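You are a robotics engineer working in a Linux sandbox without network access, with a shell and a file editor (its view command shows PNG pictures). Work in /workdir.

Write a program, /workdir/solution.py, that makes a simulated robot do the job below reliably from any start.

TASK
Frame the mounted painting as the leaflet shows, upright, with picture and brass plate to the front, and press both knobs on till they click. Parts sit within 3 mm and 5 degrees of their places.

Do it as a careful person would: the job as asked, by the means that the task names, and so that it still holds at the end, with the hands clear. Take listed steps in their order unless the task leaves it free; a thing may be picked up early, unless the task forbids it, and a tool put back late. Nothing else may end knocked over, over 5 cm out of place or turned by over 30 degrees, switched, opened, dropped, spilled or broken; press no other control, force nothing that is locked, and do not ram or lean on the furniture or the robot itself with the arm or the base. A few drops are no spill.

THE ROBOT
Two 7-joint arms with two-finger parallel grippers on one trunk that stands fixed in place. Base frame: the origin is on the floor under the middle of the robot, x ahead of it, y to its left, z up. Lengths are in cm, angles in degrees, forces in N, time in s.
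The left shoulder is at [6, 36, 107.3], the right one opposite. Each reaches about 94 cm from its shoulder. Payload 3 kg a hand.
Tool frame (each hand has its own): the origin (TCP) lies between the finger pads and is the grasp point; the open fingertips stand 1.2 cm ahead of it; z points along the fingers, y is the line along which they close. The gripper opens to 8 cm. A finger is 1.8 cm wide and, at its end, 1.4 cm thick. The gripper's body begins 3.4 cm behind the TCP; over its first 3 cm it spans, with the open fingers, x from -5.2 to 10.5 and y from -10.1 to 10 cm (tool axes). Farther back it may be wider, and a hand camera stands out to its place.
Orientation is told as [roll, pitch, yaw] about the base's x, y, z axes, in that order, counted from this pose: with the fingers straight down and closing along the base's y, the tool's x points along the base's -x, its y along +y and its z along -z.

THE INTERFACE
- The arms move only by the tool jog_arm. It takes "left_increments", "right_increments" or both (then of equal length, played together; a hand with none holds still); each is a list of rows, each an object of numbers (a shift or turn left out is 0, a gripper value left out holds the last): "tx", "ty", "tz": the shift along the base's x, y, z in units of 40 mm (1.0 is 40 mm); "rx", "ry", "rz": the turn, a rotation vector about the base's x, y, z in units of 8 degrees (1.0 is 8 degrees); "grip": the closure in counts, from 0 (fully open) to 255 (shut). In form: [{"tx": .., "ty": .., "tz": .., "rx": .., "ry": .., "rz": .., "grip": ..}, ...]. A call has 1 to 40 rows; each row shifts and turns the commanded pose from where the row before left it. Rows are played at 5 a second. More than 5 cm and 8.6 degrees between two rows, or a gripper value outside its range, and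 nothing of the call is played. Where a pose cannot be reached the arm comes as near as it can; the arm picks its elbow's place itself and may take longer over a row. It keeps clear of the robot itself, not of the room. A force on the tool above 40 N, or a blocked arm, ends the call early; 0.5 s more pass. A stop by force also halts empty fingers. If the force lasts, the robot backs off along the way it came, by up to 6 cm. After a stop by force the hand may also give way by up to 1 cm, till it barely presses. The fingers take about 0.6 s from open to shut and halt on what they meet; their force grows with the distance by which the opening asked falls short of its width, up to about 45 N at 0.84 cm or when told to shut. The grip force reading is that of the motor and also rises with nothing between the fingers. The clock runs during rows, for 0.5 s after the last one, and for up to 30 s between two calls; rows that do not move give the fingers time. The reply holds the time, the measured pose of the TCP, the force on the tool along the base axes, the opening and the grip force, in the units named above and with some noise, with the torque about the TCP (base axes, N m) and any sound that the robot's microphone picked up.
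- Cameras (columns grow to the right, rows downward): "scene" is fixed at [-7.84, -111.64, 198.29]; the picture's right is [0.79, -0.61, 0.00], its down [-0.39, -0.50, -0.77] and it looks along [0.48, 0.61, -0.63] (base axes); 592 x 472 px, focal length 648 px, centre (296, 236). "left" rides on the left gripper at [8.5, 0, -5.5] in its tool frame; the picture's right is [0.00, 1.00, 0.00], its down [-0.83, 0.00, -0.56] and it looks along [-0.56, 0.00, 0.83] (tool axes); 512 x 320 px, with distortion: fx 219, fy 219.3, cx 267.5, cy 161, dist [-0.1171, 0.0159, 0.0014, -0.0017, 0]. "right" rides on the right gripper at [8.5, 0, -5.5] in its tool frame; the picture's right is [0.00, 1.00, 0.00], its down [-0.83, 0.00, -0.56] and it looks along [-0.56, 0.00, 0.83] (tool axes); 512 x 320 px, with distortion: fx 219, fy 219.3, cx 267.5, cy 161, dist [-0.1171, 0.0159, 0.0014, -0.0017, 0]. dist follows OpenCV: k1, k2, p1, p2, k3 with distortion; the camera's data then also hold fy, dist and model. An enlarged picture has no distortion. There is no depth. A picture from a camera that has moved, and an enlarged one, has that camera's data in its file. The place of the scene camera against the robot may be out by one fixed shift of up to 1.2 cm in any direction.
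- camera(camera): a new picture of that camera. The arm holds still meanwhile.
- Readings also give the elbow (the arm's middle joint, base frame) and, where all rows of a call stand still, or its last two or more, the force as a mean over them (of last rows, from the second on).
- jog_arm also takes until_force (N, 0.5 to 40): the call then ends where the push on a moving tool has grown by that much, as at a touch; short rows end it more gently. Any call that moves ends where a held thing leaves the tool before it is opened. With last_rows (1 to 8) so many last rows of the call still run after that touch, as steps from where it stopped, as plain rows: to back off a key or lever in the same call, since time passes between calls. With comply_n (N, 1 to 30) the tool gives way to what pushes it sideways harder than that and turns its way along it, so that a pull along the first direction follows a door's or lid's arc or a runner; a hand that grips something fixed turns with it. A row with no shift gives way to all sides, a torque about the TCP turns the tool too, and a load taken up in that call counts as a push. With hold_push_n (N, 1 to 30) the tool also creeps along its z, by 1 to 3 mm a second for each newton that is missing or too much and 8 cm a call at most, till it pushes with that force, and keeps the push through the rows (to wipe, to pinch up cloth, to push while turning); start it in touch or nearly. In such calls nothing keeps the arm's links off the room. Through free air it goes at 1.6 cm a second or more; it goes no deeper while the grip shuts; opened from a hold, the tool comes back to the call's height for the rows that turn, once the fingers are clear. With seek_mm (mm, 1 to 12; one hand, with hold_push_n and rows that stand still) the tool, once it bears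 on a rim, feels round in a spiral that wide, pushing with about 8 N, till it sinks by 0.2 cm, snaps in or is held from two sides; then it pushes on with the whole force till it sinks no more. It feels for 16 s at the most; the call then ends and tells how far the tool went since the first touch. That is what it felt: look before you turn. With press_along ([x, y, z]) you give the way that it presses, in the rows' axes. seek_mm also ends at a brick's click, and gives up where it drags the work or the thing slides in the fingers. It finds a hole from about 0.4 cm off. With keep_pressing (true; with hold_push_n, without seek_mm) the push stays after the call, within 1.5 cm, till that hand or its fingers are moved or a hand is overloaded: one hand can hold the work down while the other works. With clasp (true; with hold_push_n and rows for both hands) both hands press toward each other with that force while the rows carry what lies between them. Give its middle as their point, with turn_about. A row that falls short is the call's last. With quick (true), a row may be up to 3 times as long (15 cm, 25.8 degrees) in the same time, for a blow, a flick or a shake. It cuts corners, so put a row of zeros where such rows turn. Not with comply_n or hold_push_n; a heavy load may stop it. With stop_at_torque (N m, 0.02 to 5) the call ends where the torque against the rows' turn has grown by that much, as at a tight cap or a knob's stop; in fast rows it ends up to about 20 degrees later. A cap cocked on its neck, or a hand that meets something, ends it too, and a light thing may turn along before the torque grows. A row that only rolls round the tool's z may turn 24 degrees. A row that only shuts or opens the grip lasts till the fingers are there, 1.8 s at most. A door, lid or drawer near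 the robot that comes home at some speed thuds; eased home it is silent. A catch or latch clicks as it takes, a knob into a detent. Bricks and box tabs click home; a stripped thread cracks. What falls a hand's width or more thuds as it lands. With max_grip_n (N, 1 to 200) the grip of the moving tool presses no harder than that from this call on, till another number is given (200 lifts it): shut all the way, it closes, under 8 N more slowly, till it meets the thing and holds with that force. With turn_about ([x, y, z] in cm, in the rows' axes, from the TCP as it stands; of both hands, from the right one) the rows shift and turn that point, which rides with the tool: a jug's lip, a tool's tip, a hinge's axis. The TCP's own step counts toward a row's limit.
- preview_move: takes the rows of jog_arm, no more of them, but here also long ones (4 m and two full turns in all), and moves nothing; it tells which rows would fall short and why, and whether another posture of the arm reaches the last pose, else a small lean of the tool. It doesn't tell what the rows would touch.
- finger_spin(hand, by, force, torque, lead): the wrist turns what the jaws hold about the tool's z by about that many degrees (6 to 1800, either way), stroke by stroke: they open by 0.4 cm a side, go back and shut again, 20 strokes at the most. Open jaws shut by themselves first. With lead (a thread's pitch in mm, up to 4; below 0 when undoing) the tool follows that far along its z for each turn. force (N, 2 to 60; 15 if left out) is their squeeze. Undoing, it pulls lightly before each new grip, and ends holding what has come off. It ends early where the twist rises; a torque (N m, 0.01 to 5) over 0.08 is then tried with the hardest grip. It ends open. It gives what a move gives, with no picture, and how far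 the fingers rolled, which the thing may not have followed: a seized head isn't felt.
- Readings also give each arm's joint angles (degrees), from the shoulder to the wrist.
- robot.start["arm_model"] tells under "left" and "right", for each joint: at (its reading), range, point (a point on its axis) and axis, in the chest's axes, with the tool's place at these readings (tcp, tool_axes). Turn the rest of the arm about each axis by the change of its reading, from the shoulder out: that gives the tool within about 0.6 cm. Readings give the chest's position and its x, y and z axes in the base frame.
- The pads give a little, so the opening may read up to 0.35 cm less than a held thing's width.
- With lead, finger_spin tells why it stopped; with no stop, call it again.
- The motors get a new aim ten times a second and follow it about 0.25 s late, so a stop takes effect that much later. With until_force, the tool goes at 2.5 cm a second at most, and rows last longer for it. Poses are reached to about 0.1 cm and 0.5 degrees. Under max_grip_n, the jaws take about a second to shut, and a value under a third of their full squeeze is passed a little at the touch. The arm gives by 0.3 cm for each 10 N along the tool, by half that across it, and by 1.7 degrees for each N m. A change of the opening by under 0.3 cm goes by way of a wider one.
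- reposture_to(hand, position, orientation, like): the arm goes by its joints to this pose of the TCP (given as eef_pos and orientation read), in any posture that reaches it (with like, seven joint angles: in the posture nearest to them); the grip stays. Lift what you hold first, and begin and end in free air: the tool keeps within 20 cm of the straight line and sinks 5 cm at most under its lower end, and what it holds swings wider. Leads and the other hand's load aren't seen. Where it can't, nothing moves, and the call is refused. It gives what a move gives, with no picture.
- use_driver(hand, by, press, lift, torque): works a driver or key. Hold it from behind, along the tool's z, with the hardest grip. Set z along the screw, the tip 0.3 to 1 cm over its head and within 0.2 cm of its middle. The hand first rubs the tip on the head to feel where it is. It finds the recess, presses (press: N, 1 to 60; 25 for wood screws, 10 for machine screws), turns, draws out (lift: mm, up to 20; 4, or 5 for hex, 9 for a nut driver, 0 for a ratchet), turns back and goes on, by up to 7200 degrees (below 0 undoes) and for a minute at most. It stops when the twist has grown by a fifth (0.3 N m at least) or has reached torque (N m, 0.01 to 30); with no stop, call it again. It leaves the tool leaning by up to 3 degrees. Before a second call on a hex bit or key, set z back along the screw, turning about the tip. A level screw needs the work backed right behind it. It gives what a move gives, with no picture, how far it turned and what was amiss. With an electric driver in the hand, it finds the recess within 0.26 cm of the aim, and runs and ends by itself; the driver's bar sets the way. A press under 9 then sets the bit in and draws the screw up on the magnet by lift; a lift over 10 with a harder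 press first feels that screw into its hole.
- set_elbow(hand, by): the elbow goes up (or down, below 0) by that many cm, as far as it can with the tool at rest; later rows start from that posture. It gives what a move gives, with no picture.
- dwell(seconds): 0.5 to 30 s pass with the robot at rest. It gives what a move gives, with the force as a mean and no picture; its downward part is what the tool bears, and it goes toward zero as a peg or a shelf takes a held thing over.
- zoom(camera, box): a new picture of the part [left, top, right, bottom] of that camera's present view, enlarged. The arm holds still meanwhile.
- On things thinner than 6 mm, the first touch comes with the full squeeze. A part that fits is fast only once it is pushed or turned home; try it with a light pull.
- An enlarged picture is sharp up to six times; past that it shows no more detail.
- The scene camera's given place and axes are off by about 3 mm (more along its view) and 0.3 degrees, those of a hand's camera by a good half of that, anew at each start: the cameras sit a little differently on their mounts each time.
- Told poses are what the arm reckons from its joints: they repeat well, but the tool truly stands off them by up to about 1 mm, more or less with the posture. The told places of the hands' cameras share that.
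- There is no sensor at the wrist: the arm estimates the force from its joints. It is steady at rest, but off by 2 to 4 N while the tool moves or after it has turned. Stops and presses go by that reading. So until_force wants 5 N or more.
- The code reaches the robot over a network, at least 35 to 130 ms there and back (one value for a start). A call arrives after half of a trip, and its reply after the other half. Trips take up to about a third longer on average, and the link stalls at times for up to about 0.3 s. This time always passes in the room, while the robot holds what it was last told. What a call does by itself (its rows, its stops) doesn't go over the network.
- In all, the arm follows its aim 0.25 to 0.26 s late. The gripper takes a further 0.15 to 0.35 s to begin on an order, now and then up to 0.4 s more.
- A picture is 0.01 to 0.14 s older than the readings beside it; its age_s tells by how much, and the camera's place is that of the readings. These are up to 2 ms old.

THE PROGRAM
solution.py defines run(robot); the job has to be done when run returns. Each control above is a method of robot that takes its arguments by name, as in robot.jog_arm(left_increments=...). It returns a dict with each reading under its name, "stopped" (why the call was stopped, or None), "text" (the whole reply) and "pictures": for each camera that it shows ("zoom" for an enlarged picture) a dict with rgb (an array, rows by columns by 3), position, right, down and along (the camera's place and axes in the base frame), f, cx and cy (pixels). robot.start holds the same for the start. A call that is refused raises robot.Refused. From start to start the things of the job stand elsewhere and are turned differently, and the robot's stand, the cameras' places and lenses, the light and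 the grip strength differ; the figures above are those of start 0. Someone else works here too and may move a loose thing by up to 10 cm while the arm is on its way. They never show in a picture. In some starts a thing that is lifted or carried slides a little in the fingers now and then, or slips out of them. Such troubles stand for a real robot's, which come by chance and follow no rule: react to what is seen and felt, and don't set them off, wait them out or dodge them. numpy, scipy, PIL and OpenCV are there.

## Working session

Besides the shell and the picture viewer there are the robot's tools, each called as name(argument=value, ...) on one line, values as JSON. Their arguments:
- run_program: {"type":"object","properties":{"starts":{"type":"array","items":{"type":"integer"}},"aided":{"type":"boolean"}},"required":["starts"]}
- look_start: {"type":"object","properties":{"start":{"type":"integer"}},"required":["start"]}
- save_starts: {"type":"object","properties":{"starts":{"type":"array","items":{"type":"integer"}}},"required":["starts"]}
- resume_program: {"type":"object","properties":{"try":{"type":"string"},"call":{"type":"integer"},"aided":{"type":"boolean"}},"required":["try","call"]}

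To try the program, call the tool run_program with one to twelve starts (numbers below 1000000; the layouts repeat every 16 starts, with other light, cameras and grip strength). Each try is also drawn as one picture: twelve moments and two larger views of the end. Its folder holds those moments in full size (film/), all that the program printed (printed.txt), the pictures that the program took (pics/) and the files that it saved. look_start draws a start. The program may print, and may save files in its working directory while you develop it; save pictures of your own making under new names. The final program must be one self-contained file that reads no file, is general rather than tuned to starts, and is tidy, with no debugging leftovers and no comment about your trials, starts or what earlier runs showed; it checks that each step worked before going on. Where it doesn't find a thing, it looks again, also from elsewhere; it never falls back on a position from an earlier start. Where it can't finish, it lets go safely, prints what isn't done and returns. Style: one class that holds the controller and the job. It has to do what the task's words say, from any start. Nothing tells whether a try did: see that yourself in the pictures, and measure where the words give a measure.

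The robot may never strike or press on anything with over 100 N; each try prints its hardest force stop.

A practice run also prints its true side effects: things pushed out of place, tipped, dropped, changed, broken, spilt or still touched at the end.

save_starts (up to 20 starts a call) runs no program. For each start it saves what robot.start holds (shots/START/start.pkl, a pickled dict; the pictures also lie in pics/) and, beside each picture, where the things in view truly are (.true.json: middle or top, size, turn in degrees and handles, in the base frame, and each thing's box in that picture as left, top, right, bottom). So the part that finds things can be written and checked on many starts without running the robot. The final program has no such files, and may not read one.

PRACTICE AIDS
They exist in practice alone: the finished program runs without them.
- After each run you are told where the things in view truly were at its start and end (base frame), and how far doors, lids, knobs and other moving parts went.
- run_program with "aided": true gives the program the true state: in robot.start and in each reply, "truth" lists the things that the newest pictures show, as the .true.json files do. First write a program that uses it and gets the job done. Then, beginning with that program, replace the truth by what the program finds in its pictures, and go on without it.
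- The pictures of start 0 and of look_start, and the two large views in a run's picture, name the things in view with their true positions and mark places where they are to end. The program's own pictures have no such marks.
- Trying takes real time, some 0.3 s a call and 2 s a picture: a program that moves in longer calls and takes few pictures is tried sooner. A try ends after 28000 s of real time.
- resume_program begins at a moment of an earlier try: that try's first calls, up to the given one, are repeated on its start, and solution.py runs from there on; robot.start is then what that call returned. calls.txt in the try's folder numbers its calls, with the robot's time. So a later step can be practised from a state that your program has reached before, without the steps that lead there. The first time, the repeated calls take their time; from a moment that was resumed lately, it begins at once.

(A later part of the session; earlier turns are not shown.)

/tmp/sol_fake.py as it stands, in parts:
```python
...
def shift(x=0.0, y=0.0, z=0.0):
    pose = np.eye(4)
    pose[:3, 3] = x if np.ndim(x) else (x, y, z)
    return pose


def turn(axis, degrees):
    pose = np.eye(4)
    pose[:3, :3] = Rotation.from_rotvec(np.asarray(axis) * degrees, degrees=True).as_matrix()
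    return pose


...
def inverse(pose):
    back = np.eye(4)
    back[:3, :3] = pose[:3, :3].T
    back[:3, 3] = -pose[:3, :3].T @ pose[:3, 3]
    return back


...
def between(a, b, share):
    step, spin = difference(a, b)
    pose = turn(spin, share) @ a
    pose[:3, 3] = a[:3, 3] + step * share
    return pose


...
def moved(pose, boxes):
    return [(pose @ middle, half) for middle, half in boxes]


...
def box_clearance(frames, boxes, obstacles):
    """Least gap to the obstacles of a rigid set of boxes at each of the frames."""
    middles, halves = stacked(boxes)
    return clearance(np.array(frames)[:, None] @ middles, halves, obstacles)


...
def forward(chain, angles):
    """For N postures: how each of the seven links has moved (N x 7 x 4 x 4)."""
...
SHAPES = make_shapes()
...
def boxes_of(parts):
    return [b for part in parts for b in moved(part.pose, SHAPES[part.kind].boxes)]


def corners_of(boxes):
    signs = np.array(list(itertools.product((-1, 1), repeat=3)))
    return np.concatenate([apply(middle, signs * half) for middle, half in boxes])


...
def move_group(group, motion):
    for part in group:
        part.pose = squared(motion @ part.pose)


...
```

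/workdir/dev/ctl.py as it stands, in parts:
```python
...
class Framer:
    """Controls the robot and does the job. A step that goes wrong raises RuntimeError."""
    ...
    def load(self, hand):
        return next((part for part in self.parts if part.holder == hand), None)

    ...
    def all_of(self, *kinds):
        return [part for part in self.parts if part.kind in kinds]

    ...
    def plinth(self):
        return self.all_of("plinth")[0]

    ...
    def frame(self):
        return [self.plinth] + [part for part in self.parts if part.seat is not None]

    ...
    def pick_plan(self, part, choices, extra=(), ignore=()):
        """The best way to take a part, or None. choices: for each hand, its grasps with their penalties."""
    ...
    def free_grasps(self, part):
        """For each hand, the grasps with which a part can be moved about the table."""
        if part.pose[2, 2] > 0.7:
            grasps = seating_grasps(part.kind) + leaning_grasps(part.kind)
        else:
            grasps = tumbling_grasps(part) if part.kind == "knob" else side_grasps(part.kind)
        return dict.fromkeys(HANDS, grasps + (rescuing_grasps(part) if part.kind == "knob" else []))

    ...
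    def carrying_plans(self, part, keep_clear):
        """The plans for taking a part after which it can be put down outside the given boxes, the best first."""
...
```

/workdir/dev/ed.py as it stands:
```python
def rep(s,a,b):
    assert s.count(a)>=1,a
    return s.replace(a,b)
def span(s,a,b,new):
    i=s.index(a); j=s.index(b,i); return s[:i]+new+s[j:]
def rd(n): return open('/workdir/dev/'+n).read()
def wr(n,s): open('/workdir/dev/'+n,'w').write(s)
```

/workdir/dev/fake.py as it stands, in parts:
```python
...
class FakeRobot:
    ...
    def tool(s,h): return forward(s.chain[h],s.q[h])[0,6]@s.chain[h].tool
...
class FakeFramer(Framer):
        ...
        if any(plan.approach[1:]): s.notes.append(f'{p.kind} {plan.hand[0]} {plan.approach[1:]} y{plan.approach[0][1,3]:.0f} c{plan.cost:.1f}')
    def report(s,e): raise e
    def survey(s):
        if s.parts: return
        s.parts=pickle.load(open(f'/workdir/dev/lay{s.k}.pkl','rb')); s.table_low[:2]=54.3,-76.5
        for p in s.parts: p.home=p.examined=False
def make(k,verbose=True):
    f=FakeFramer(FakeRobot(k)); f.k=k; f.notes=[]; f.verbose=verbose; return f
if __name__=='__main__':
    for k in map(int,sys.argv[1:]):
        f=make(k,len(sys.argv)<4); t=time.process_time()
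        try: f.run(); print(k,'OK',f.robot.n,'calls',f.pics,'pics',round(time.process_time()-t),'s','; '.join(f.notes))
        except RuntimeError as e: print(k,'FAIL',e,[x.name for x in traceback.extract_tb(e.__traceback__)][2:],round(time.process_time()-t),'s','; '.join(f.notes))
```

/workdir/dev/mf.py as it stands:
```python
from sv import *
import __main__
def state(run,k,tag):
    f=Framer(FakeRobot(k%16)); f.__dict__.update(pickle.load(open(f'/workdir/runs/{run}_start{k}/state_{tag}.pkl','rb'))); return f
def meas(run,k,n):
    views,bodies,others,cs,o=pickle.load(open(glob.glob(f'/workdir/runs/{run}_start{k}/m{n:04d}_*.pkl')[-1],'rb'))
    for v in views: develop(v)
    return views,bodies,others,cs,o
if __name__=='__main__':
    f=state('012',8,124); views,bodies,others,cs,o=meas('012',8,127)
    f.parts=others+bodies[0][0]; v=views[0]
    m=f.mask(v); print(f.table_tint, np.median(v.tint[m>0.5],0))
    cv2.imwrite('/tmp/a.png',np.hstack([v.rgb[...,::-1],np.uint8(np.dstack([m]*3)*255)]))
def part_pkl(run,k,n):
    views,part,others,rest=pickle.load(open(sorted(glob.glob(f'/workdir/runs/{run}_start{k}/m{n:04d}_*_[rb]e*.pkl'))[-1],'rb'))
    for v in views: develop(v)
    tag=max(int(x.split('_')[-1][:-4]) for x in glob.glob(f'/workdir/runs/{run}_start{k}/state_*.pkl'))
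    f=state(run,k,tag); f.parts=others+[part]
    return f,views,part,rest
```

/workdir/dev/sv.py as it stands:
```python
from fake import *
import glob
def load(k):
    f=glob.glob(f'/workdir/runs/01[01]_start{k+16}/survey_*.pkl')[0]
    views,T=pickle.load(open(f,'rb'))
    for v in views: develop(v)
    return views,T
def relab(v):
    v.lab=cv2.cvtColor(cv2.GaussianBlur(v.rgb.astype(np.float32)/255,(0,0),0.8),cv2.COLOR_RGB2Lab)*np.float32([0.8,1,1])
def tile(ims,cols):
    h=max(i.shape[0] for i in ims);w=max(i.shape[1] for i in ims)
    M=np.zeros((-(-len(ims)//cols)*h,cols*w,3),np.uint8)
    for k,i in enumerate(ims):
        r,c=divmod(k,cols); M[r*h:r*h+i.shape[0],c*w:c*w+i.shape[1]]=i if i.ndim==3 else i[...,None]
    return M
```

```bash
cd /workdir/dev; sed -n 1,330p geo.py
```

```text
"""Frames a painting with two arms: plinth, posts, four sheets, rail and knobs."""
import copy
import itertools
import re
from types import SimpleNamespace

import cv2
import numpy as np
from scipy.spatial.transform import Rotation

# Lengths are in cm and angles in degrees. A pose is a 4 x 4 matrix; a box is a
# pair (pose of its middle, half sizes).
HANDS = ("left", "right")
OTHER = {"left": "right", "right": "left"}
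SIDE = {"left": 1, "right": -1}
X, Y, Z = np.eye(3)


def shift(x=0.0, y=0.0, z=0.0):
    pose = np.eye(4)
    pose[:3, 3] = x if np.ndim(x) else (x, y, z)
    return pose


def turn(axis, degrees):
    pose = np.eye(4)
    pose[:3, :3] = Rotation.from_rotvec(np.asarray(axis) * degrees, degrees=True).as_matrix()
    return pose


def placed(x, y, z, yaw=0.0):
    return shift(x, y, z) @ turn(Z, yaw)


def inverse(pose):
    back = np.eye(4)
    back[:3, :3] = pose[:3, :3].T
    back[:3, 3] = -pose[:3, :3].T @ pose[:3, 3]
    return back


def squared(pose):
    """The pose with the rounding errors taken out of its axes."""
    exact = shift(pose[:3, 3])
    left, _, right = np.linalg.svd(pose[:3, :3])
    exact[:3, :3] = left @ right
    return exact


def apply(pose, points):
    return np.asarray(points, float) @ pose[:3, :3].T + pose[:3, 3]


def unit(v):
    return v / np.maximum(np.linalg.norm(v, axis=-1, keepdims=True), 1e-9)


def difference(a, b):
    """Shift and turn (rotation vector, base axes) that lead from pose a to pose b."""
    spin = Rotation.from_matrix(b[:3, :3] @ a[:3, :3].T).as_rotvec(degrees=True)
    return b[:3, 3] - a[:3, 3], spin


def distance(a, b):
    return tuple(float(np.linalg.norm(d)) for d in difference(a, b))


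def between(a, b, share):
    step, spin = difference(a, b)
    pose = turn(spin, share) @ a
    pose[:3, 3] = a[:3, 3] + step * share
    return pose


def yaw_of(pose):
    return float(np.degrees(np.arctan2(pose[1, 0], pose[0, 0])))


def about(point, spin):
    return shift(point) @ spin @ shift(-np.asarray(point, float))


def slid(pose, motion):
    """The pose after as much of a motion as lies in the plane of the table."""
    return shift(*(motion @ pose)[:2, 3], pose[2, 3]) @ turn(Z, yaw_of(motion)) @ shift(-pose[:3, 3]) @ pose


def levelled(pose):
    """The pose turned so that its steepest axis is plumb."""
    axis = pose[:3, np.abs(pose[2, :3]).argmax()]
    spin = Rotation.align_vectors([Z], [axis * np.sign(axis[2])])[0].as_rotvec(degrees=True)
    return about(pose[:3, 3], turn(spin, 1)) @ pose


def box(low, high):
    low, high = np.array(low, float), np.array(high, float)
    return shift((low + high) / 2), np.abs(high - low) / 2


def moved(pose, boxes):
    return [(pose @ middle, half) for middle, half in boxes]


def stacked(boxes):
    return np.array([b[0] for b in boxes]), np.array([b[1] for b in boxes])


def gaps(poses_a, halves_a, poses_b, halves_b):
    """For pairs of boxes, a lower bound of their distance (below 0: they overlap)."""
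    ra, rb = poses_a[:, :3, :3], poses_b[:, :3, :3]
    r = np.einsum("nki,nkj->nij", ra, rb)
    t = np.einsum("nki,nk->ni", ra, poses_b[:, :3, 3] - poses_a[:, :3, 3])
    size = np.abs(r)
    out_a = np.abs(t) - halves_a - np.einsum("nij,nj->ni", size, halves_b)
    out_b = np.abs(np.einsum("nij,ni->nj", r, t)) - halves_b - np.einsum("nij,ni->nj", size, halves_a)
    gap = np.maximum(out_a.max(1), out_b.max(1))
    for out in (out_a, out_b):
        gap = np.where(gap > 0, np.maximum(gap, np.linalg.norm(np.maximum(out, 0), axis=1)), gap)
    for i, j in itertools.product(range(3), repeat=2):
        i1, i2, j1, j2 = (i + 1) % 3, (i + 2) % 3, (j + 1) % 3, (j + 2) % 3
        length = np.sqrt(np.maximum(1 - r[:, i, j] ** 2, 1e-9))
        apart = (np.abs(t[:, i2] * r[:, i1, j] - t[:, i1] * r[:, i2, j])
                 - halves_a[:, i1] * size[:, i2, j] - halves_a[:, i2] * size[:, i1, j]
                 - halves_b[:, j1] * size[:, i, j2] - halves_b[:, j2] * size[:, i, j1])
        gap = np.where(length > 0.05, np.maximum(gap, apart / length), gap)
    return gap


def clearance(poses, halves, obstacles, far=8.0):
    """Least gap to the obstacles for each of N sets of boxes (poses: N x B x 4 x 4)."""
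    least = np.full(len(poses), far)
    if obstacles:
        others, other_halves = stacked(obstacles)
        local = np.einsum("oki,nbok->nboi", others[:, :3, :3], poses[:, :, None, :3, 3] - others[:, :3, 3])
        outside = np.linalg.norm(np.maximum(np.abs(local) - other_halves, 0), axis=-1)
        n, b, o = np.nonzero(outside - np.linalg.norm(halves, axis=1)[:, None] < far)
        if len(n):
            np.minimum.at(least, n, gaps(poses[n, b], halves[b], others[o], other_halves[o]))
    return least


def box_clearance(frames, boxes, obstacles):
    """Least gap to the obstacles of a rigid set of boxes at each of the frames."""
    middles, halves = stacked(boxes)
    return clearance(np.array(frames)[:, None] @ middles, halves, obstacles)


# ---------------------------------------------------------------- the robot

DOWN = turn(Y, 180)
PALM = [box((-2.8, -10.5, -6.0), (2.8, 10.5, -3.2)), box((-3.5, -10.6, -10.5), (3.5, 10.6, -6.0)),
        box((7.0, -2.0, -8.8), (11.3, 2.0, -4.2)), box((3, -1, -10.5), (8, 1, -6)),
        box((-5.6, -2.6, -9.0), (-2, 2.6, -4.1)), box((-5, -5, -16), (5, 5, -10.5))]
TRUNK = [box((-40, -60, 0), (24, 60, 76)), box((-30, -18, 70), (10, 18, 122))]
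SHOULDER = {hand: box((-8, 24 * SIDE[hand], 70), (17, 48 * SIDE[hand], 116)) for hand in HANDS}
ARM_LENGTH, WRIST_OFFSET, FLANGE = 71.7, 8.8, 20.7
EASY_POSTURE = np.array([15.0, 10, 5, 110, 0, 70, -45])


def finger_boxes(opening):
    half = opening / 2
    return [box((-0.95, side * a, low), (0.95, side * b, high)) for side in (1, -1)
            for a, b, low, high in ((half, half + 1.45, -0.9, 1.2), (half + 0.3, half + 2.7, -3.4, -0.9))]


def tool_pose(position, orientation):
    pose = shift(np.array(position))
    pose[:3, :3] = Rotation.from_euler("xyz", orientation, degrees=True).as_matrix() @ DOWN[:3, :3]
    return pose


def camera_mount(reading, hand):
    """The pose of a hand's camera in the tool's axes, as the robot tells it."""
    picture = reading["pictures"][hand]
    pose = shift(np.array(picture["position"]))
    pose[:3, :3] = np.c_[picture["right"], picture["down"], picture["along"]]
    return squared(inverse(tool_pose(reading[f"{hand}_eef_pos"], reading[f"{hand}_orientation"])) @ pose)


def arm_chain(reading, hand):
    """The arm's joint axes and link boxes in the base frame, at the model's joint angles."""
    model = reading["arm_model"][hand]
    chest = shift(np.array(reading["chest position"]))
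    chest[:3, :3] = np.array(reading["chest axes"]).T
    points, axes = apply(chest, model["point"]), unit(np.array(model["axis"]) @ chest[:3, :3].T)
    tool = shift(np.array(model["tcp"]))
    tool[:3, :3] = Rotation.from_matrix(np.array(model["tool_axes"]).T).as_matrix()
    tool = chest @ tool

    def frame(origin, z, y):
        pose = shift(origin)
        y = unit(y - z * (y @ z))
        pose[:3, :3] = np.c_[np.cross(y, z), y, z]
        return pose

    reach = tool[:3, 2]
    upper = frame(points[1], unit(points[3] - points[1]), axes[3])
    fore = frame(points[4], axes[4] * np.sign(axes[4] @ (points[3] - points[4])), -SIDE[hand] * axes[5])
    wrist = frame(points[4], reach, np.cross(reach, tool[:3, 3] - points[4]))
    links = [(2, upper, box((-7, -10, 20), (7, 10, 39))),
             (4, fore, box((-6, -6, 16), (6, 6, 42))),
             (4, fore, box((-5.5, -6.5, -5.5), (5.5, 13.5, 18))),
             (5, wrist, box((-5.5, -5.5, -8), (13.8, 5.5, 6))),
             (6, tool, box((-3.3, 0, -16), (3.3, 9.3 * SIDE[hand], -10.7)))]
    return SimpleNamespace(at=np.array(model["at"]), limits=np.array(model["range"]), points=points, axes=axes,
                           tool=tool, links=[(j, pose @ b[0], b[1]) for j, pose, b in links])


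def forward(chain, angles):
    """For N postures: how each of the seven links has moved (N x 7 x 4 x 4)."""
    change = np.radians(np.atleast_2d(angles) - chain.at)
    skew = np.cross(np.eye(3)[None], chain.axes[:, None])
    spins = np.eye(3) + np.sin(change)[..., None, None] * skew + (1 - np.cos(change))[..., None, None] * (skew @ skew)
    frames = np.zeros(change.shape + (4, 4))
    frames[..., :3, :3], frames[..., 3, 3] = spins, 1
    frames[..., :3, 3] = chain.points - (spins @ chain.points[..., None])[..., 0]
    for j in range(1, 7):
        frames[:, j] = frames[:, j - 1] @ frames[:, j]
    return frames


def arm_boxes(chain, angles, carried):
    """For N postures: the poses and half sizes of the arm's boxes and of those that the tool carries."""
    frames = forward(chain, angles)
    links = chain.links + [(6, chain.tool @ middle, half) for middle, half in carried]
    return (frames[:, [link[0] for link in links]] @ np.array([link[1] for link in links]),
            np.array([link[2] for link in links]))


def solve_postures(chain, poses, seeds, rounds=45, relax=0.25):
    """Joint angles that put the tool at each pose, and whether each was reached."""
    angles = np.array(seeds, float)
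    low, high = chain.limits[:, 0] + 9, chain.limits[:, 1] - 9
    low[3] = 38
    middle, span = (low + high) / 2, (high - low) / 2
    for left in range(rounds, -1, -1):
        frames = forward(chain, angles)
        tool = frames[:, 6] @ chain.tool
        spin = Rotation.from_matrix(poses[:, :3, :3] @ tool[:, :3, :3].transpose(0, 2, 1)).as_rotvec()
        error = np.c_[(poses[:, :3, 3] - tool[:, :3, 3]) / 40, spin]
        size = np.linalg.norm(error, axis=1, keepdims=True)
        if left == 0:
            return angles, size[:, 0] < 0.003
        axes = (frames[..., :3, :3] @ chain.axes[..., None])[..., 0]
        points = (frames[..., :3, :3] @ chain.points[..., None])[..., 0] + frames[..., :3, 3]
        jacobian = np.concatenate([np.cross(axes, tool[:, None, :3, 3] - points) / 40, axes], axis=2)
        normal = jacobian.transpose(0, 2, 1) @ jacobian + (1e-4 + 0.02 * size[..., None]) * np.eye(6)
        pull = -((angles - middle) / span) ** 7 - np.radians(angles - EASY_POSTURE) * [0.2, 0, 0.4, 0, 0, 0, 0]
        pull *= relax if left > 6 else 0
        rest = error * np.minimum(1, 0.4 / np.maximum(size, 1e-9)) - (pull[:, None] @ jacobian)[:, 0]
        step = pull + (jacobian @ np.linalg.solve(normal, rest[..., None]))[..., 0]
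        angles = np.clip(angles + np.degrees(step), low, high)


def posture_cost(chain, angles):
    """How near to the joints' ends, how stretched and how twisted the postures are."""
    room = np.minimum(angles - chain.limits[:, 0], chain.limits[:, 1] - angles)
    room[..., 3] = np.minimum(room[..., 3], angles[..., 3] - 30)
    twist = ((angles - EASY_POSTURE) / [120, 400, 90, 400, 130, 400, 400]) ** 2
    return (np.maximum(1 - room / 40, 0) ** 2).sum(-1) * 3 + twist.sum(-1)


# ---------------------------------------------------------------- the parts

def box_edges(middle, half, sharp=True):
    """Rows of: both ends of an edge, the normals of its two faces, and 1 if it shows as a crease."""
    rows = []
    for axis, a, b in itertools.product(range(3), (-1, 1), (-1, 1)):
        along, first, second = np.roll(middle[:3, :3].T, -axis, 0)
        sizes = np.roll(half, -axis)
        centre = middle[:3, 3] + a * sizes[1] * first + b * sizes[2] * second
        rows.append(np.r_[centre - sizes[0] * along, centre + sizes[0] * along, a * first, b * second, sharp])
    return rows


def rim_edges(corners, normal):
    return [np.r_[a, b, normal, normal, 1] for a, b in zip(corners, np.roll(corners, -1, 0))]


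def circle(radius, y, z, count=20):
    angle = np.linspace(0, 2 * np.pi, count, endpoint=False)
    return np.c_[radius * np.cos(angle), y + radius * np.sin(angle), np.full(count, z)]


def turned_edges(profile, creases=()):
    """Edges of a body turned about z from (radius, z) pairs; but for the creases they show only on its outline."""
    rings = np.array([circle(radius, 0, z) for radius, z in profile])
    ahead = np.roll(rings, -1, 1)
    normals = unit(np.cross(ahead[:-1] + ahead[1:] - rings[:-1] - rings[1:], rings[1:] - rings[:-1]))
    rows = []
    for i, k in itertools.product(range(len(profile) - 1), range(rings.shape[1])):
        rows.append(np.r_[rings[i, k], rings[i + 1, k], normals[i, k], normals[i, k - 1], 0])
        if i:
            rows.append(np.r_[rings[i, k], ahead[i, k], normals[i, k], normals[i - 1, k], i in creases])
    return rows


def rectangle(half_x, half_y, y, z):
    return np.array([(-half_x, y - half_y, z), (half_x, y - half_y, z), (half_x, y + half_y, z), (-half_x, y + half_y, z)])


# A part's axes are those it has in the finished frame: x to the back, z up. A post's
# grooves face its +y. The plinth's origin is on its top, every other part's at its foot.
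SOCKET_Y, PLINTH_HEIGHT = 6.9, 2.4
POST_HEIGHT, TENON, DOWEL = 18.0, 1.8, 2.2
SHEET_WIDTH, SHEET_HEIGHT, SLOT_FLOOR = 12.7, 17.8, 0.6
RAIL_HEIGHT, KNOB_HEIGHT = 1.4, 2.2
GROOVE_X = {"board": 0.99, "painting": 0.33, "mount": -0.33, "pane": -0.99}
BARS = ("rail", "post")


def make_shapes():
    def shape(boxes, edges):
        return SimpleNamespace(boxes=boxes, edges=np.array(edges))

    plinth = box((-4, -10.5, -PLINTH_HEIGHT), (4, 10.5, 0))
    sockets = [e for y in (SOCKET_Y, -SOCKET_Y) for e in rim_edges(rectangle(1.14, 0.74, y, 0), Z)]
    post = box((-1.6, -1.1, 0), (1.6, 1.1, POST_HEIGHT))
    tenon = box((-1.1, -0.7, -TENON), (1.1, 0.7, 0))
    tip = POST_HEIGHT + DOWEL
    dowel = turned_edges([(0.4, POST_HEIGHT), (0.4, tip - 0.25), (0.28, tip), (0.01, tip)])
    unbroken = [e for e in box_edges(*post) if not (e[1] > 0 and e[4] > 0 and e[2] == e[5])]
    rail = box((-1.8, -8.8, 0), (1.8, 8.8, RAIL_HEIGHT))
    holes = [e for y in (SOCKET_Y, -SOCKET_Y) for e in rim_edges(circle(0.5, y, RAIL_HEIGHT, 12), Z)]
    knob = [(0.01, 0), (0.94, 0), (0.94, 0.95), (1.05, 1.35), (1.05, 1.78), (0.81, 2.04), (0.42, 2.22), (0.01, 2.28)]
    block = box((-3, -4, 0), (3, 4, 2.6))
    page = box((-0.1, -21, 0), (0.1, 21, 30.5))
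    leaflet = moved(turn(Y, 30), [page, box((0.3, -21, 0), (24, 21, 30))])
    pad = np.array([[(0.87, 4.9, 0.78), (0.87, 4.9, -0.4)], [(0.57, 4.82, -0.55), (-0.57, 4.82, -0.55)],
                    [(0.87, 4.75, 0.93), (0.87, 4.1, 0.93)], [(-0.87, 4.65, -0.55), (-0.87, 4.15, -0.55)]])
```

```bash
cd /workdir/dev; export OMP_NUM_THREADS=1 OPENBLAS_NUM_THREADS=1; cat > k13.py <<'E'
from mf import *
f=state('034',101,261)
part=[p for p in f.all_of('post') if p.seat is None][0]
print(part.pose, f.plinth.pose, [ (p.kind,p.seat[:3,3]) for p in f.frame[1:]])
print('direct',f.pick_plan(part,f.free_grasps(part)) is not None,'ignoring frame',f.pick_plan(part,f.free_grasps(part),ignore=f.frame) is not None)
start=f.plinth.pose; group=f.frame
boxes,others=moved(inverse(start),boxes_of(f.frame)),boxes_of(f.but(group))+f.unknown
print('unknown',f.unknown, f.table_low)
for x,y,yaw in sorted(itertools.product((-3,1,5),range(-20,21,5),(0,90,-90)),key=lambda m:abs(m[0])+abs(m[1])+abs(m[2])/6):
    place=shift(x,y)@start@turn(Z,yaw)
    room=box_clearance([between(start,place,s) for s in np.linspace(0,1,12)],boxes,others)
    ok=room.min()>min(room[0]-0.3,0.8) and corners_of(moved(place,boxes))[:,0].min()>f.table_low[0]
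    if ok:
        move_group(group,place@inverse(start)); found=f.carrying_plans(part,[]); move_group(group,start@inverse(place))
        print(x,y,yaw,room.round(1)[[0,-1]],room.min().round(1),len(found))
E
python3 k13.py
```

```text
[[  0.    -1.     0.03  70.36]
 [  0.     0.03   1.   -12.48]
 [ -1.    -0.     0.    76.6 ]
 [  0.     0.     0.     1.  ]] [[ 1.    0.01 -0.   64.22]
 [-0.01  1.    0.   -6.22]
 [ 0.   -0.    1.   77.33]
 [ 0.    0.    0.    1.  ]] [('post', array([0. , 6.9, 0. ]))]
direct False ignoring frame True
unknown [] [ 54.45 -76.3   70.  ]
-3 0 0 [1.1 4.1] 1.1 1
-3 -5 0 [1.1 4. ] 1.1 1
-3 5 0 [1.1 4.1] 1.1 2
-3 -10 0 [1.1 4. ] 1.1 2
-3 10 0 [1.1 4.3] 1.1 2
-3 -15 0 [1.1 4. ] 1.1 2
-3 15 0 [1.1 4.4] 1.1 2
-3 20 0 [1.1 4.6] 1.1 2
```

View /workdir/runs/034_start101/film.png

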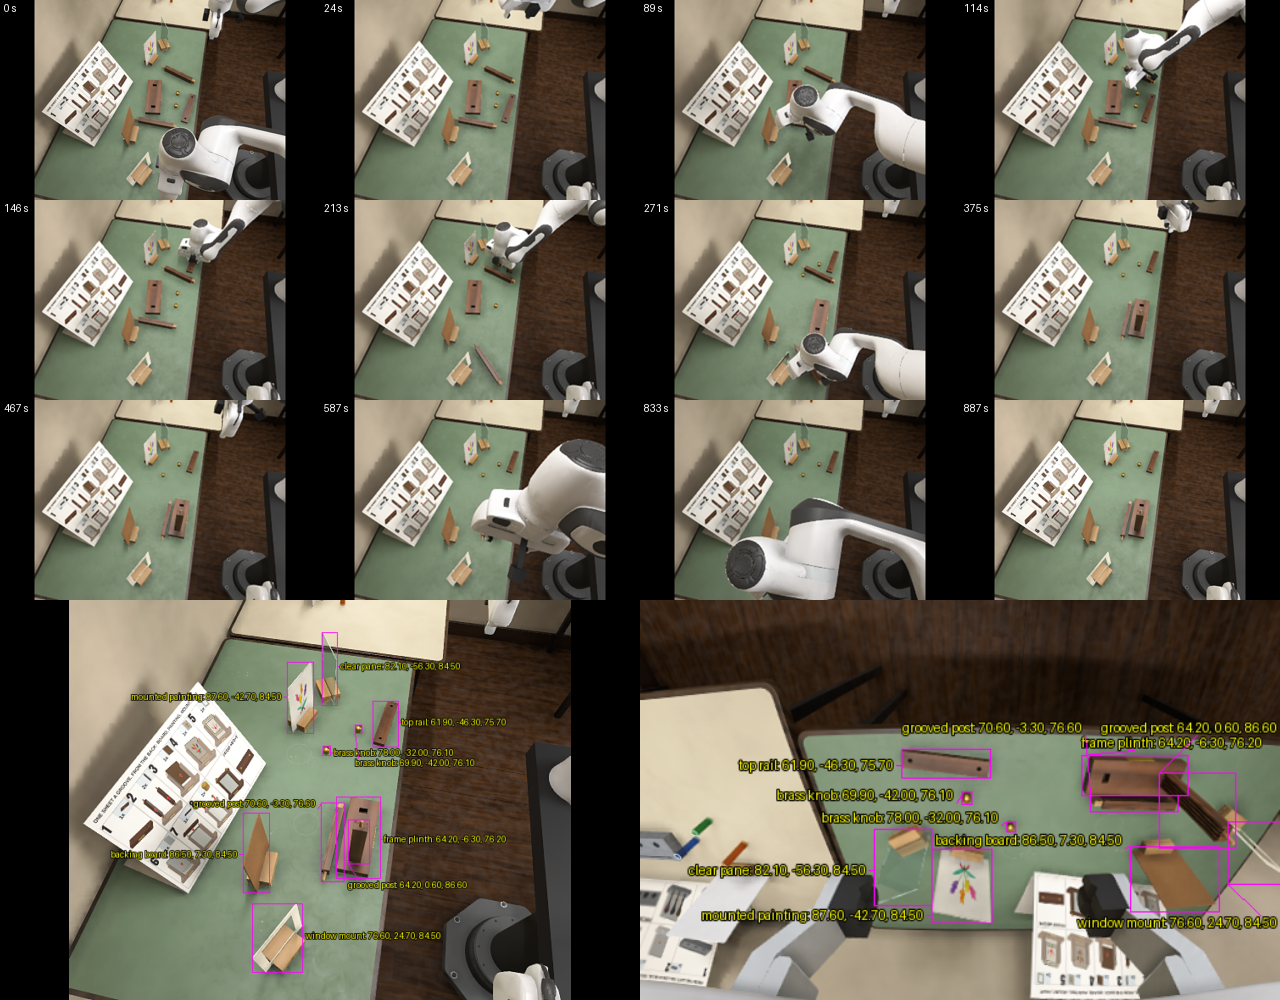

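```bash
cd /workdir/dev; export OMP_NUM_THREADS=1 OPENBLAS_NUM_THREADS=1; python3 - <<'E'
from ed import *
s=rd('fake.py')
s=rep(s,"    def report(s,e): raise e\n","""    def report(s,e): raise e
    def travel(s,hand,goal):
        s.track=[]; t=time.process_time(); Framer.travel(s,hand,goal); p=s.load(hand)
        if p and s.track:
            T=np.array(s.track); top=T[T[:,2].argmax()]; who=traceback.extract_stack()[-2].name
            s.carries.append(f'{p.kind[:4]}/{who[:4]} z{top[2]-75:.0f} x{T[T[:,2]>top[2]-6,0].min()-54.3:.0f}'+(f' t{time.process_time()-t:.0f}' if time.process_time()-t>2 else ''))
    def swing(s,hand,a,b):
        p=s.load(hand)
        if p: s.track+=list((forward(s.chain[hand],np.linspace(a,b,12))[:,6]@s.chain[hand].tool@p.in_hand@SHAPES[p.kind].boxes[0][0])[:,:3,3])
        return Framer.swing(s,hand,a,b)
""")
s=rep(s,"f.notes=[];","f.notes=[]; f.carries=[];")
s=rep(s,"'s','; '.join(f.notes))\n        except","'s','; '.join(f.notes),'\\n    ',', '.join(f.carries))\n        except")
wr('fake.py',s)
E
python3 fake.py 0 >/dev/null; (python3 fake.py 0 1 2 3 4 5 6 7 > /tmp/f0.txt 2>&1 &  python3 fake.py 8 9 10 11 12 13 14 15 > /tmp/f1.txt 2>&1; wait); cat /tmp/f0.txt /tmp/f1.txt
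```

```text
The painting is framed.
0 OK 396 calls 108 pics 43 s park rail [ 60. -36.]; park post [74. 30.]; park knob [ 64. -60.]; park knob [62. 14.]; post r (12, 0) y0 c2.1; slide mount [-4.  0.] -10; board l (0, 30) y0 c3.7; painting r (0, 6) y0 c1.5 
     rail/set_ z6 x6, post/set_ z25 x20, knob/set_ z30 x9, knob/set_ z22 x8, post/meet z23 x13, post/pres z31 x10, post/meet z26 x13, post/pres z18 x10, boar/pres z32 x11, pain/pres z32 x10, moun/pres z38 x9, pane/pres z40 x9, rail/pres z30 x6, knob/pres z35 x10, knob/pres z27 x10
The painting is framed.
1 OK 378 calls 108 pics 37 s park rail [ 64. -50.]; park post [72. 28.]; park knob [ 66. -64.]; park knob [ 70. -32.]; slide mount [-2.  0.] -30; board l (0, 24) y0 c2.7; painting r (0, 30) y0 c3.5 
     rail/set_ z14 x4, post/set_ z23 x10, knob/set_ z30 x16, knob/set_ z6 x14, post/meet z27 x11, post/pres z24 x6, post/meet z27 x15, post/pres z27 x12, boar/pres z32 x11, pain/pres z32 x10, moun/pres z38 x9, pane/pres z40 x9, rail/pres z34 x10, knob/pres z35 x10, knob/pres z27 x10
The painting is framed.
2 OK 387 calls 106 pics 47 s park rail [ 60. -32.]; park post [ 70. -70.]; park knob [66. 28.]; park knob [ 78. -64.]; board l (0, 24) y3 c3.7; painting r (0, 6) y0 c1.6 
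     rail/set_ z6 x6, post/set_ z40 x24, knob/set_ z30 x15, knob/set_ z30 x8, post/meet z23 x14, post/pres z17 x9, post/meet z57 x12, post/pres z41 x12, boar/pres z32 x11, pain/pres z32 x10, moun/pres z38 x9, pane/pres z40 x9, rail/pres z30 x6, knob/pres z27 x10, knob/pres z27 x10
The painting is framed.
3 OK 406 calls 110 pics 61 s park rail [ 60. -30.]; park post [70. 26.]; park knob [ 78. -58.]; park knob [ 72. -62.]; slide pane [ 3. -7.] -30; slide mount [-6.  0.] -10; board l (0, 24) y3 c5.2; painting r (0, 6) y0 c1.7 
     rail/set_ z6 x6, post/set_ z23 x16, knob/set_ z30 x16, knob/set_ z30 x18, post/meet z23 x10, post/pres z21 x10, post/meet z28 x17, post/pres z28 x14, boar/pres z32 x11, pain/pres z32 x10, moun/pres z38 x9, pane/pres z40 x9, rail/pres z30 x6, knob/pres z27 x10, knob/pres z27 x10
The painting is framed.
4 OK 385 calls 108 pics 42 s park rail [ 60. -32.]; park post [60. 20.]; park knob [ 66. -42.]; park knob [ 68. -36.]; board l (0, 30) y0 c5.9; slide pane [-6. -0.] 0; painting r (0, 12) y0 c1.6 
     rail/set_ z6 x6, post/set_ z43 x17, knob/set_ z14 x6, knob/set_ z14 x9, post/meet z34 x6, post/pres z34 x10, post/meet z35 x13, post/meet z35 x13, post/pres z27 x17, boar/pres z32 x11, pain/pres z32 x10, moun/pres z38 x9, pane/pres z40 x9, rail/pres z30 x6, knob/pres z43 x10, knob/pres z27 x10
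The painting is framed.
5 OK 388 calls 106 pics 60 s park rail [ 62. -46.]; park post [66. 18.]; park knob [ 70. -42.]; park knob [ 68. -54.]; board l (0, 24) y3 c3.2; painting r (0, 12) y0 c2.3 
     rail/set_ z14 x6, post/set_ z15 x6, knob/set_ z14 x13, knob/set_ z22 x14, post/meet z23 x6, post/pres z24 x7, post/meet z15 x15, post/pres z23 x11, boar/pres z32 x11, pain/pres z32 x10, moun/pres z38 x9, pane/pres z40 x9, rail/pres z34 x10, knob/pres z27 x10, knob/pres z35 x10
The painting is framed.
6 OK 374 calls 106 pics 44 s park rail [ 62. -50.]; park post [ 68. -66.]; park knob [ 68. -44.]; park knob [ 66. -40.]; board l (0, 18) y3 c3.1; painting r (0, 36) y-3 c5.7 
     rail/set_ z14 x8, post/set_ z43 x30, knob/set_ z14 x14, knob/set_ z14 x14, post/meet z24 x16, post/pres z24 x11, post/meet z28 x14, post/pres z44 x17, boar/pres z32 x11, pain/pres z32 x10, moun/pres z38 x9, pane/pres z40 x9, rail/pres z34 x10, knob/pres z35 x10, knob/pres z27 x10
The painting is framed.
7 OK 380 calls 106 pics 53 s park rail [60. 20.]; park post [ 84. -46.]; park knob [ 82. -38.]; park knob [ 82. -52.]; post r (12, 0) y0 c2.3; board l (0, 12) y3 c2.8; painting r (0, 36) y0 c4.4 
     rail/set_ z44 x10, post/set_ z23 x21, knob/set_ z14 x17, knob/set_ z14 x16, post/meet z20 x16, post/pres z28 x13, post/meet z32 x18, post/meet z40 x18, post/pres z19 x10, boar/pres z32 x11, pain/pres z32 x10, moun/pres z38 x9, pane/pres z40 x9, rail/pres z42 x10, knob/pres z27 x10, knob/pres z27 x10
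The painting is framed.
8 OK 383 calls 108 pics 41 s park rail [ 76. -60.]; park post [68. 36.]; park knob [ 68. -66.]; park knob [ 60. -26.]; slide pane [ 6. -5.] 0; board l (0, 12) y3 c2.5 
     rail/set_ z27 x6, post/set_ z23 x14, knob/set_ z30 x14, knob/set_ z6 x6, post/meet z31 x14, post/pres z25 x14, post/meet z18 x16, post/pres z26 x13, boar/pres z32 x11, pain/pres z32 x10, moun/pres z38 x9, pane/pres z40 x9, rail/pres z26 x10, knob/pres z30 x6, knob/pres z27 x10
The painting is framed.
9 OK 377 calls 106 pics 47 s park rail [ 60. -32.]; park post [68. 38.]; park knob [ 68. -36.]; park knob [ 74. -34.]; board l (0, 24) y0 c3.4; painting r (0, 6) y0 c1.4 
     rail/set_ z6 x6, post/set_ z23 x7, knob/set_ z6 x11, knob/set_ z14 x11, post/meet z31 x13, post/pres z31 x10, post/meet z16 x17, post/pres z16 x10, boar/pres z32 x11, pain/pres z32 x10, moun/pres z38 x9, pane/pres z40 x9, rail/pres z30 x6, knob/pres z35 x10, knob/pres z35 x10
The painting is framed.
10 OK 370 calls 106 pics 37 s park rail [ 60. -34.]; park post [ 66. -58.]; park knob [ 68. -40.]; park knob [ 66. -46.]; board l (0, 42) y3 c8.6; painting r (0, 6) y0 c2.0; mount r (0, 6) y0 c0.7 
     rail/set_ z6 x6, post/set_ z23 x6, knob/set_ z6 x14, knob/set_ z14 x10, post/meet z16 x19, post/pres z24 x12, post/meet z16 x3, post/pres z24 x12, boar/pres z32 x11, pain/pres z32 x10, moun/pres z40 x9, pane/pres z40 x9, rail/pres z30 x6, knob/pres z35 x10, knob/pres z27 x10
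The painting is framed.
11 OK 392 calls 106 pics 61 s park rail [60. 18.]; park post [72. 32.]; park knob [ 64. -40.]; park knob [ 84. -30.]; board l (0, 24) y3 c3.7; painting r (0, 18) y0 c2.6 
     rail/set_ z22 x6, post/set_ z41 x12, knob/set_ z14 x9, knob/set_ z6 x14, post/meet z29 x13, post/pres z21 x8, post/meet z21 x13, post/pres z29 x13, boar/pres z32 x11, pain/pres z32 x10, moun/pres z38 x9, pane/pres z40 x9, rail/pres z42 x10, knob/pres z27 x10, knob/pres z35 x10
The painting is framed.
12 OK 393 calls 106 pics 46 s park rail [62. 18.]; park post [68. 36.]; park knob [ 76. -64.]; park knob [70. 30.]; board l (0, 36) y0 c6.7; painting r (0, 6) y0 c2.0 
     rail/set_ z6 x6, post/set_ z23 x14, knob/set_ z30 x17, knob/set_ z30 x16, post/meet z29 x13, post/pres z21 x8, post/meet z19 x9, post/pres z27 x13, boar/pres z38 x11, pain/pres z32 x10, moun/pres z38 x9, pane/pres z40 x9, rail/pres z50 x4, knob/pres z27 x10, knob/pres z27 x10
The painting is framed.
13 OK 387 calls 106 pics 54 s park rail [ 62. -46.]; park post [68. 32.]; park knob [ 68. -52.]; park knob [ 72. -58.]; board l (0, 12) y0 c1.9; painting r (0, 12) y3 c3.4 
     rail/set_ z30 x7, post/set_ z23 x13, knob/set_ z30 x18, knob/set_ z22 x17, post/meet z31 x14, post/pres z26 x14, post/meet z31 x21, post/pres z22 x10, boar/pres z32 x11, pain/pres z32 x10, moun/pres z38 x9, pane/pres z40 x9, rail/pres z34 x10, knob/pres z35 x10, knob/pres z27 x10
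The painting is framed.
14 OK 390 calls 106 pics 45 s park rail [ 60. -52.]; park post [72. 24.]; park knob [ 68. -62.]; park knob [70. 30.]; board l (0, 18) y0 c4.0; painting r (0, 36) y0 c4.6 
     rail/set_ z24 x2, post/set_ z31 x14, knob/set_ z22 x14, knob/set_ z22 x6, post/meet z52 x21, post/pres z25 x11, post/meet z37 x31, post/pres z24 x12, boar/pres z38 x12, pain/pres z32 x10, moun/pres z38 x9, pane/pres z40 x9, rail/pres z34 x10, knob/pres z27 x10, knob/pres z27 x10
The painting is framed.
15 OK 388 calls 108 pics 45 s park rail [ 60. -46.]; park post [74. 34.]; park knob [ 70. -38.]; park knob [ 66. -40.]; slide mount [-1.  6.] 60; board l (0, 42) y3 c5.7; painting r (0, 6) y0 c1.5 
     rail/set_ z14 x6, post/set_ z23 x13, knob/set_ z14 x14, knob/set_ z6 x12, post/meet z42 x17, post/pres z26 x14, post/meet z19 x18, post/pres z27 x13, boar/pres z32 x11, pain/pres z32 x10, moun/pres z38 x9, pane/pres z40 x9, rail/pres z34 x10, knob/pres z35 x10, knob/pres z27 x10
```

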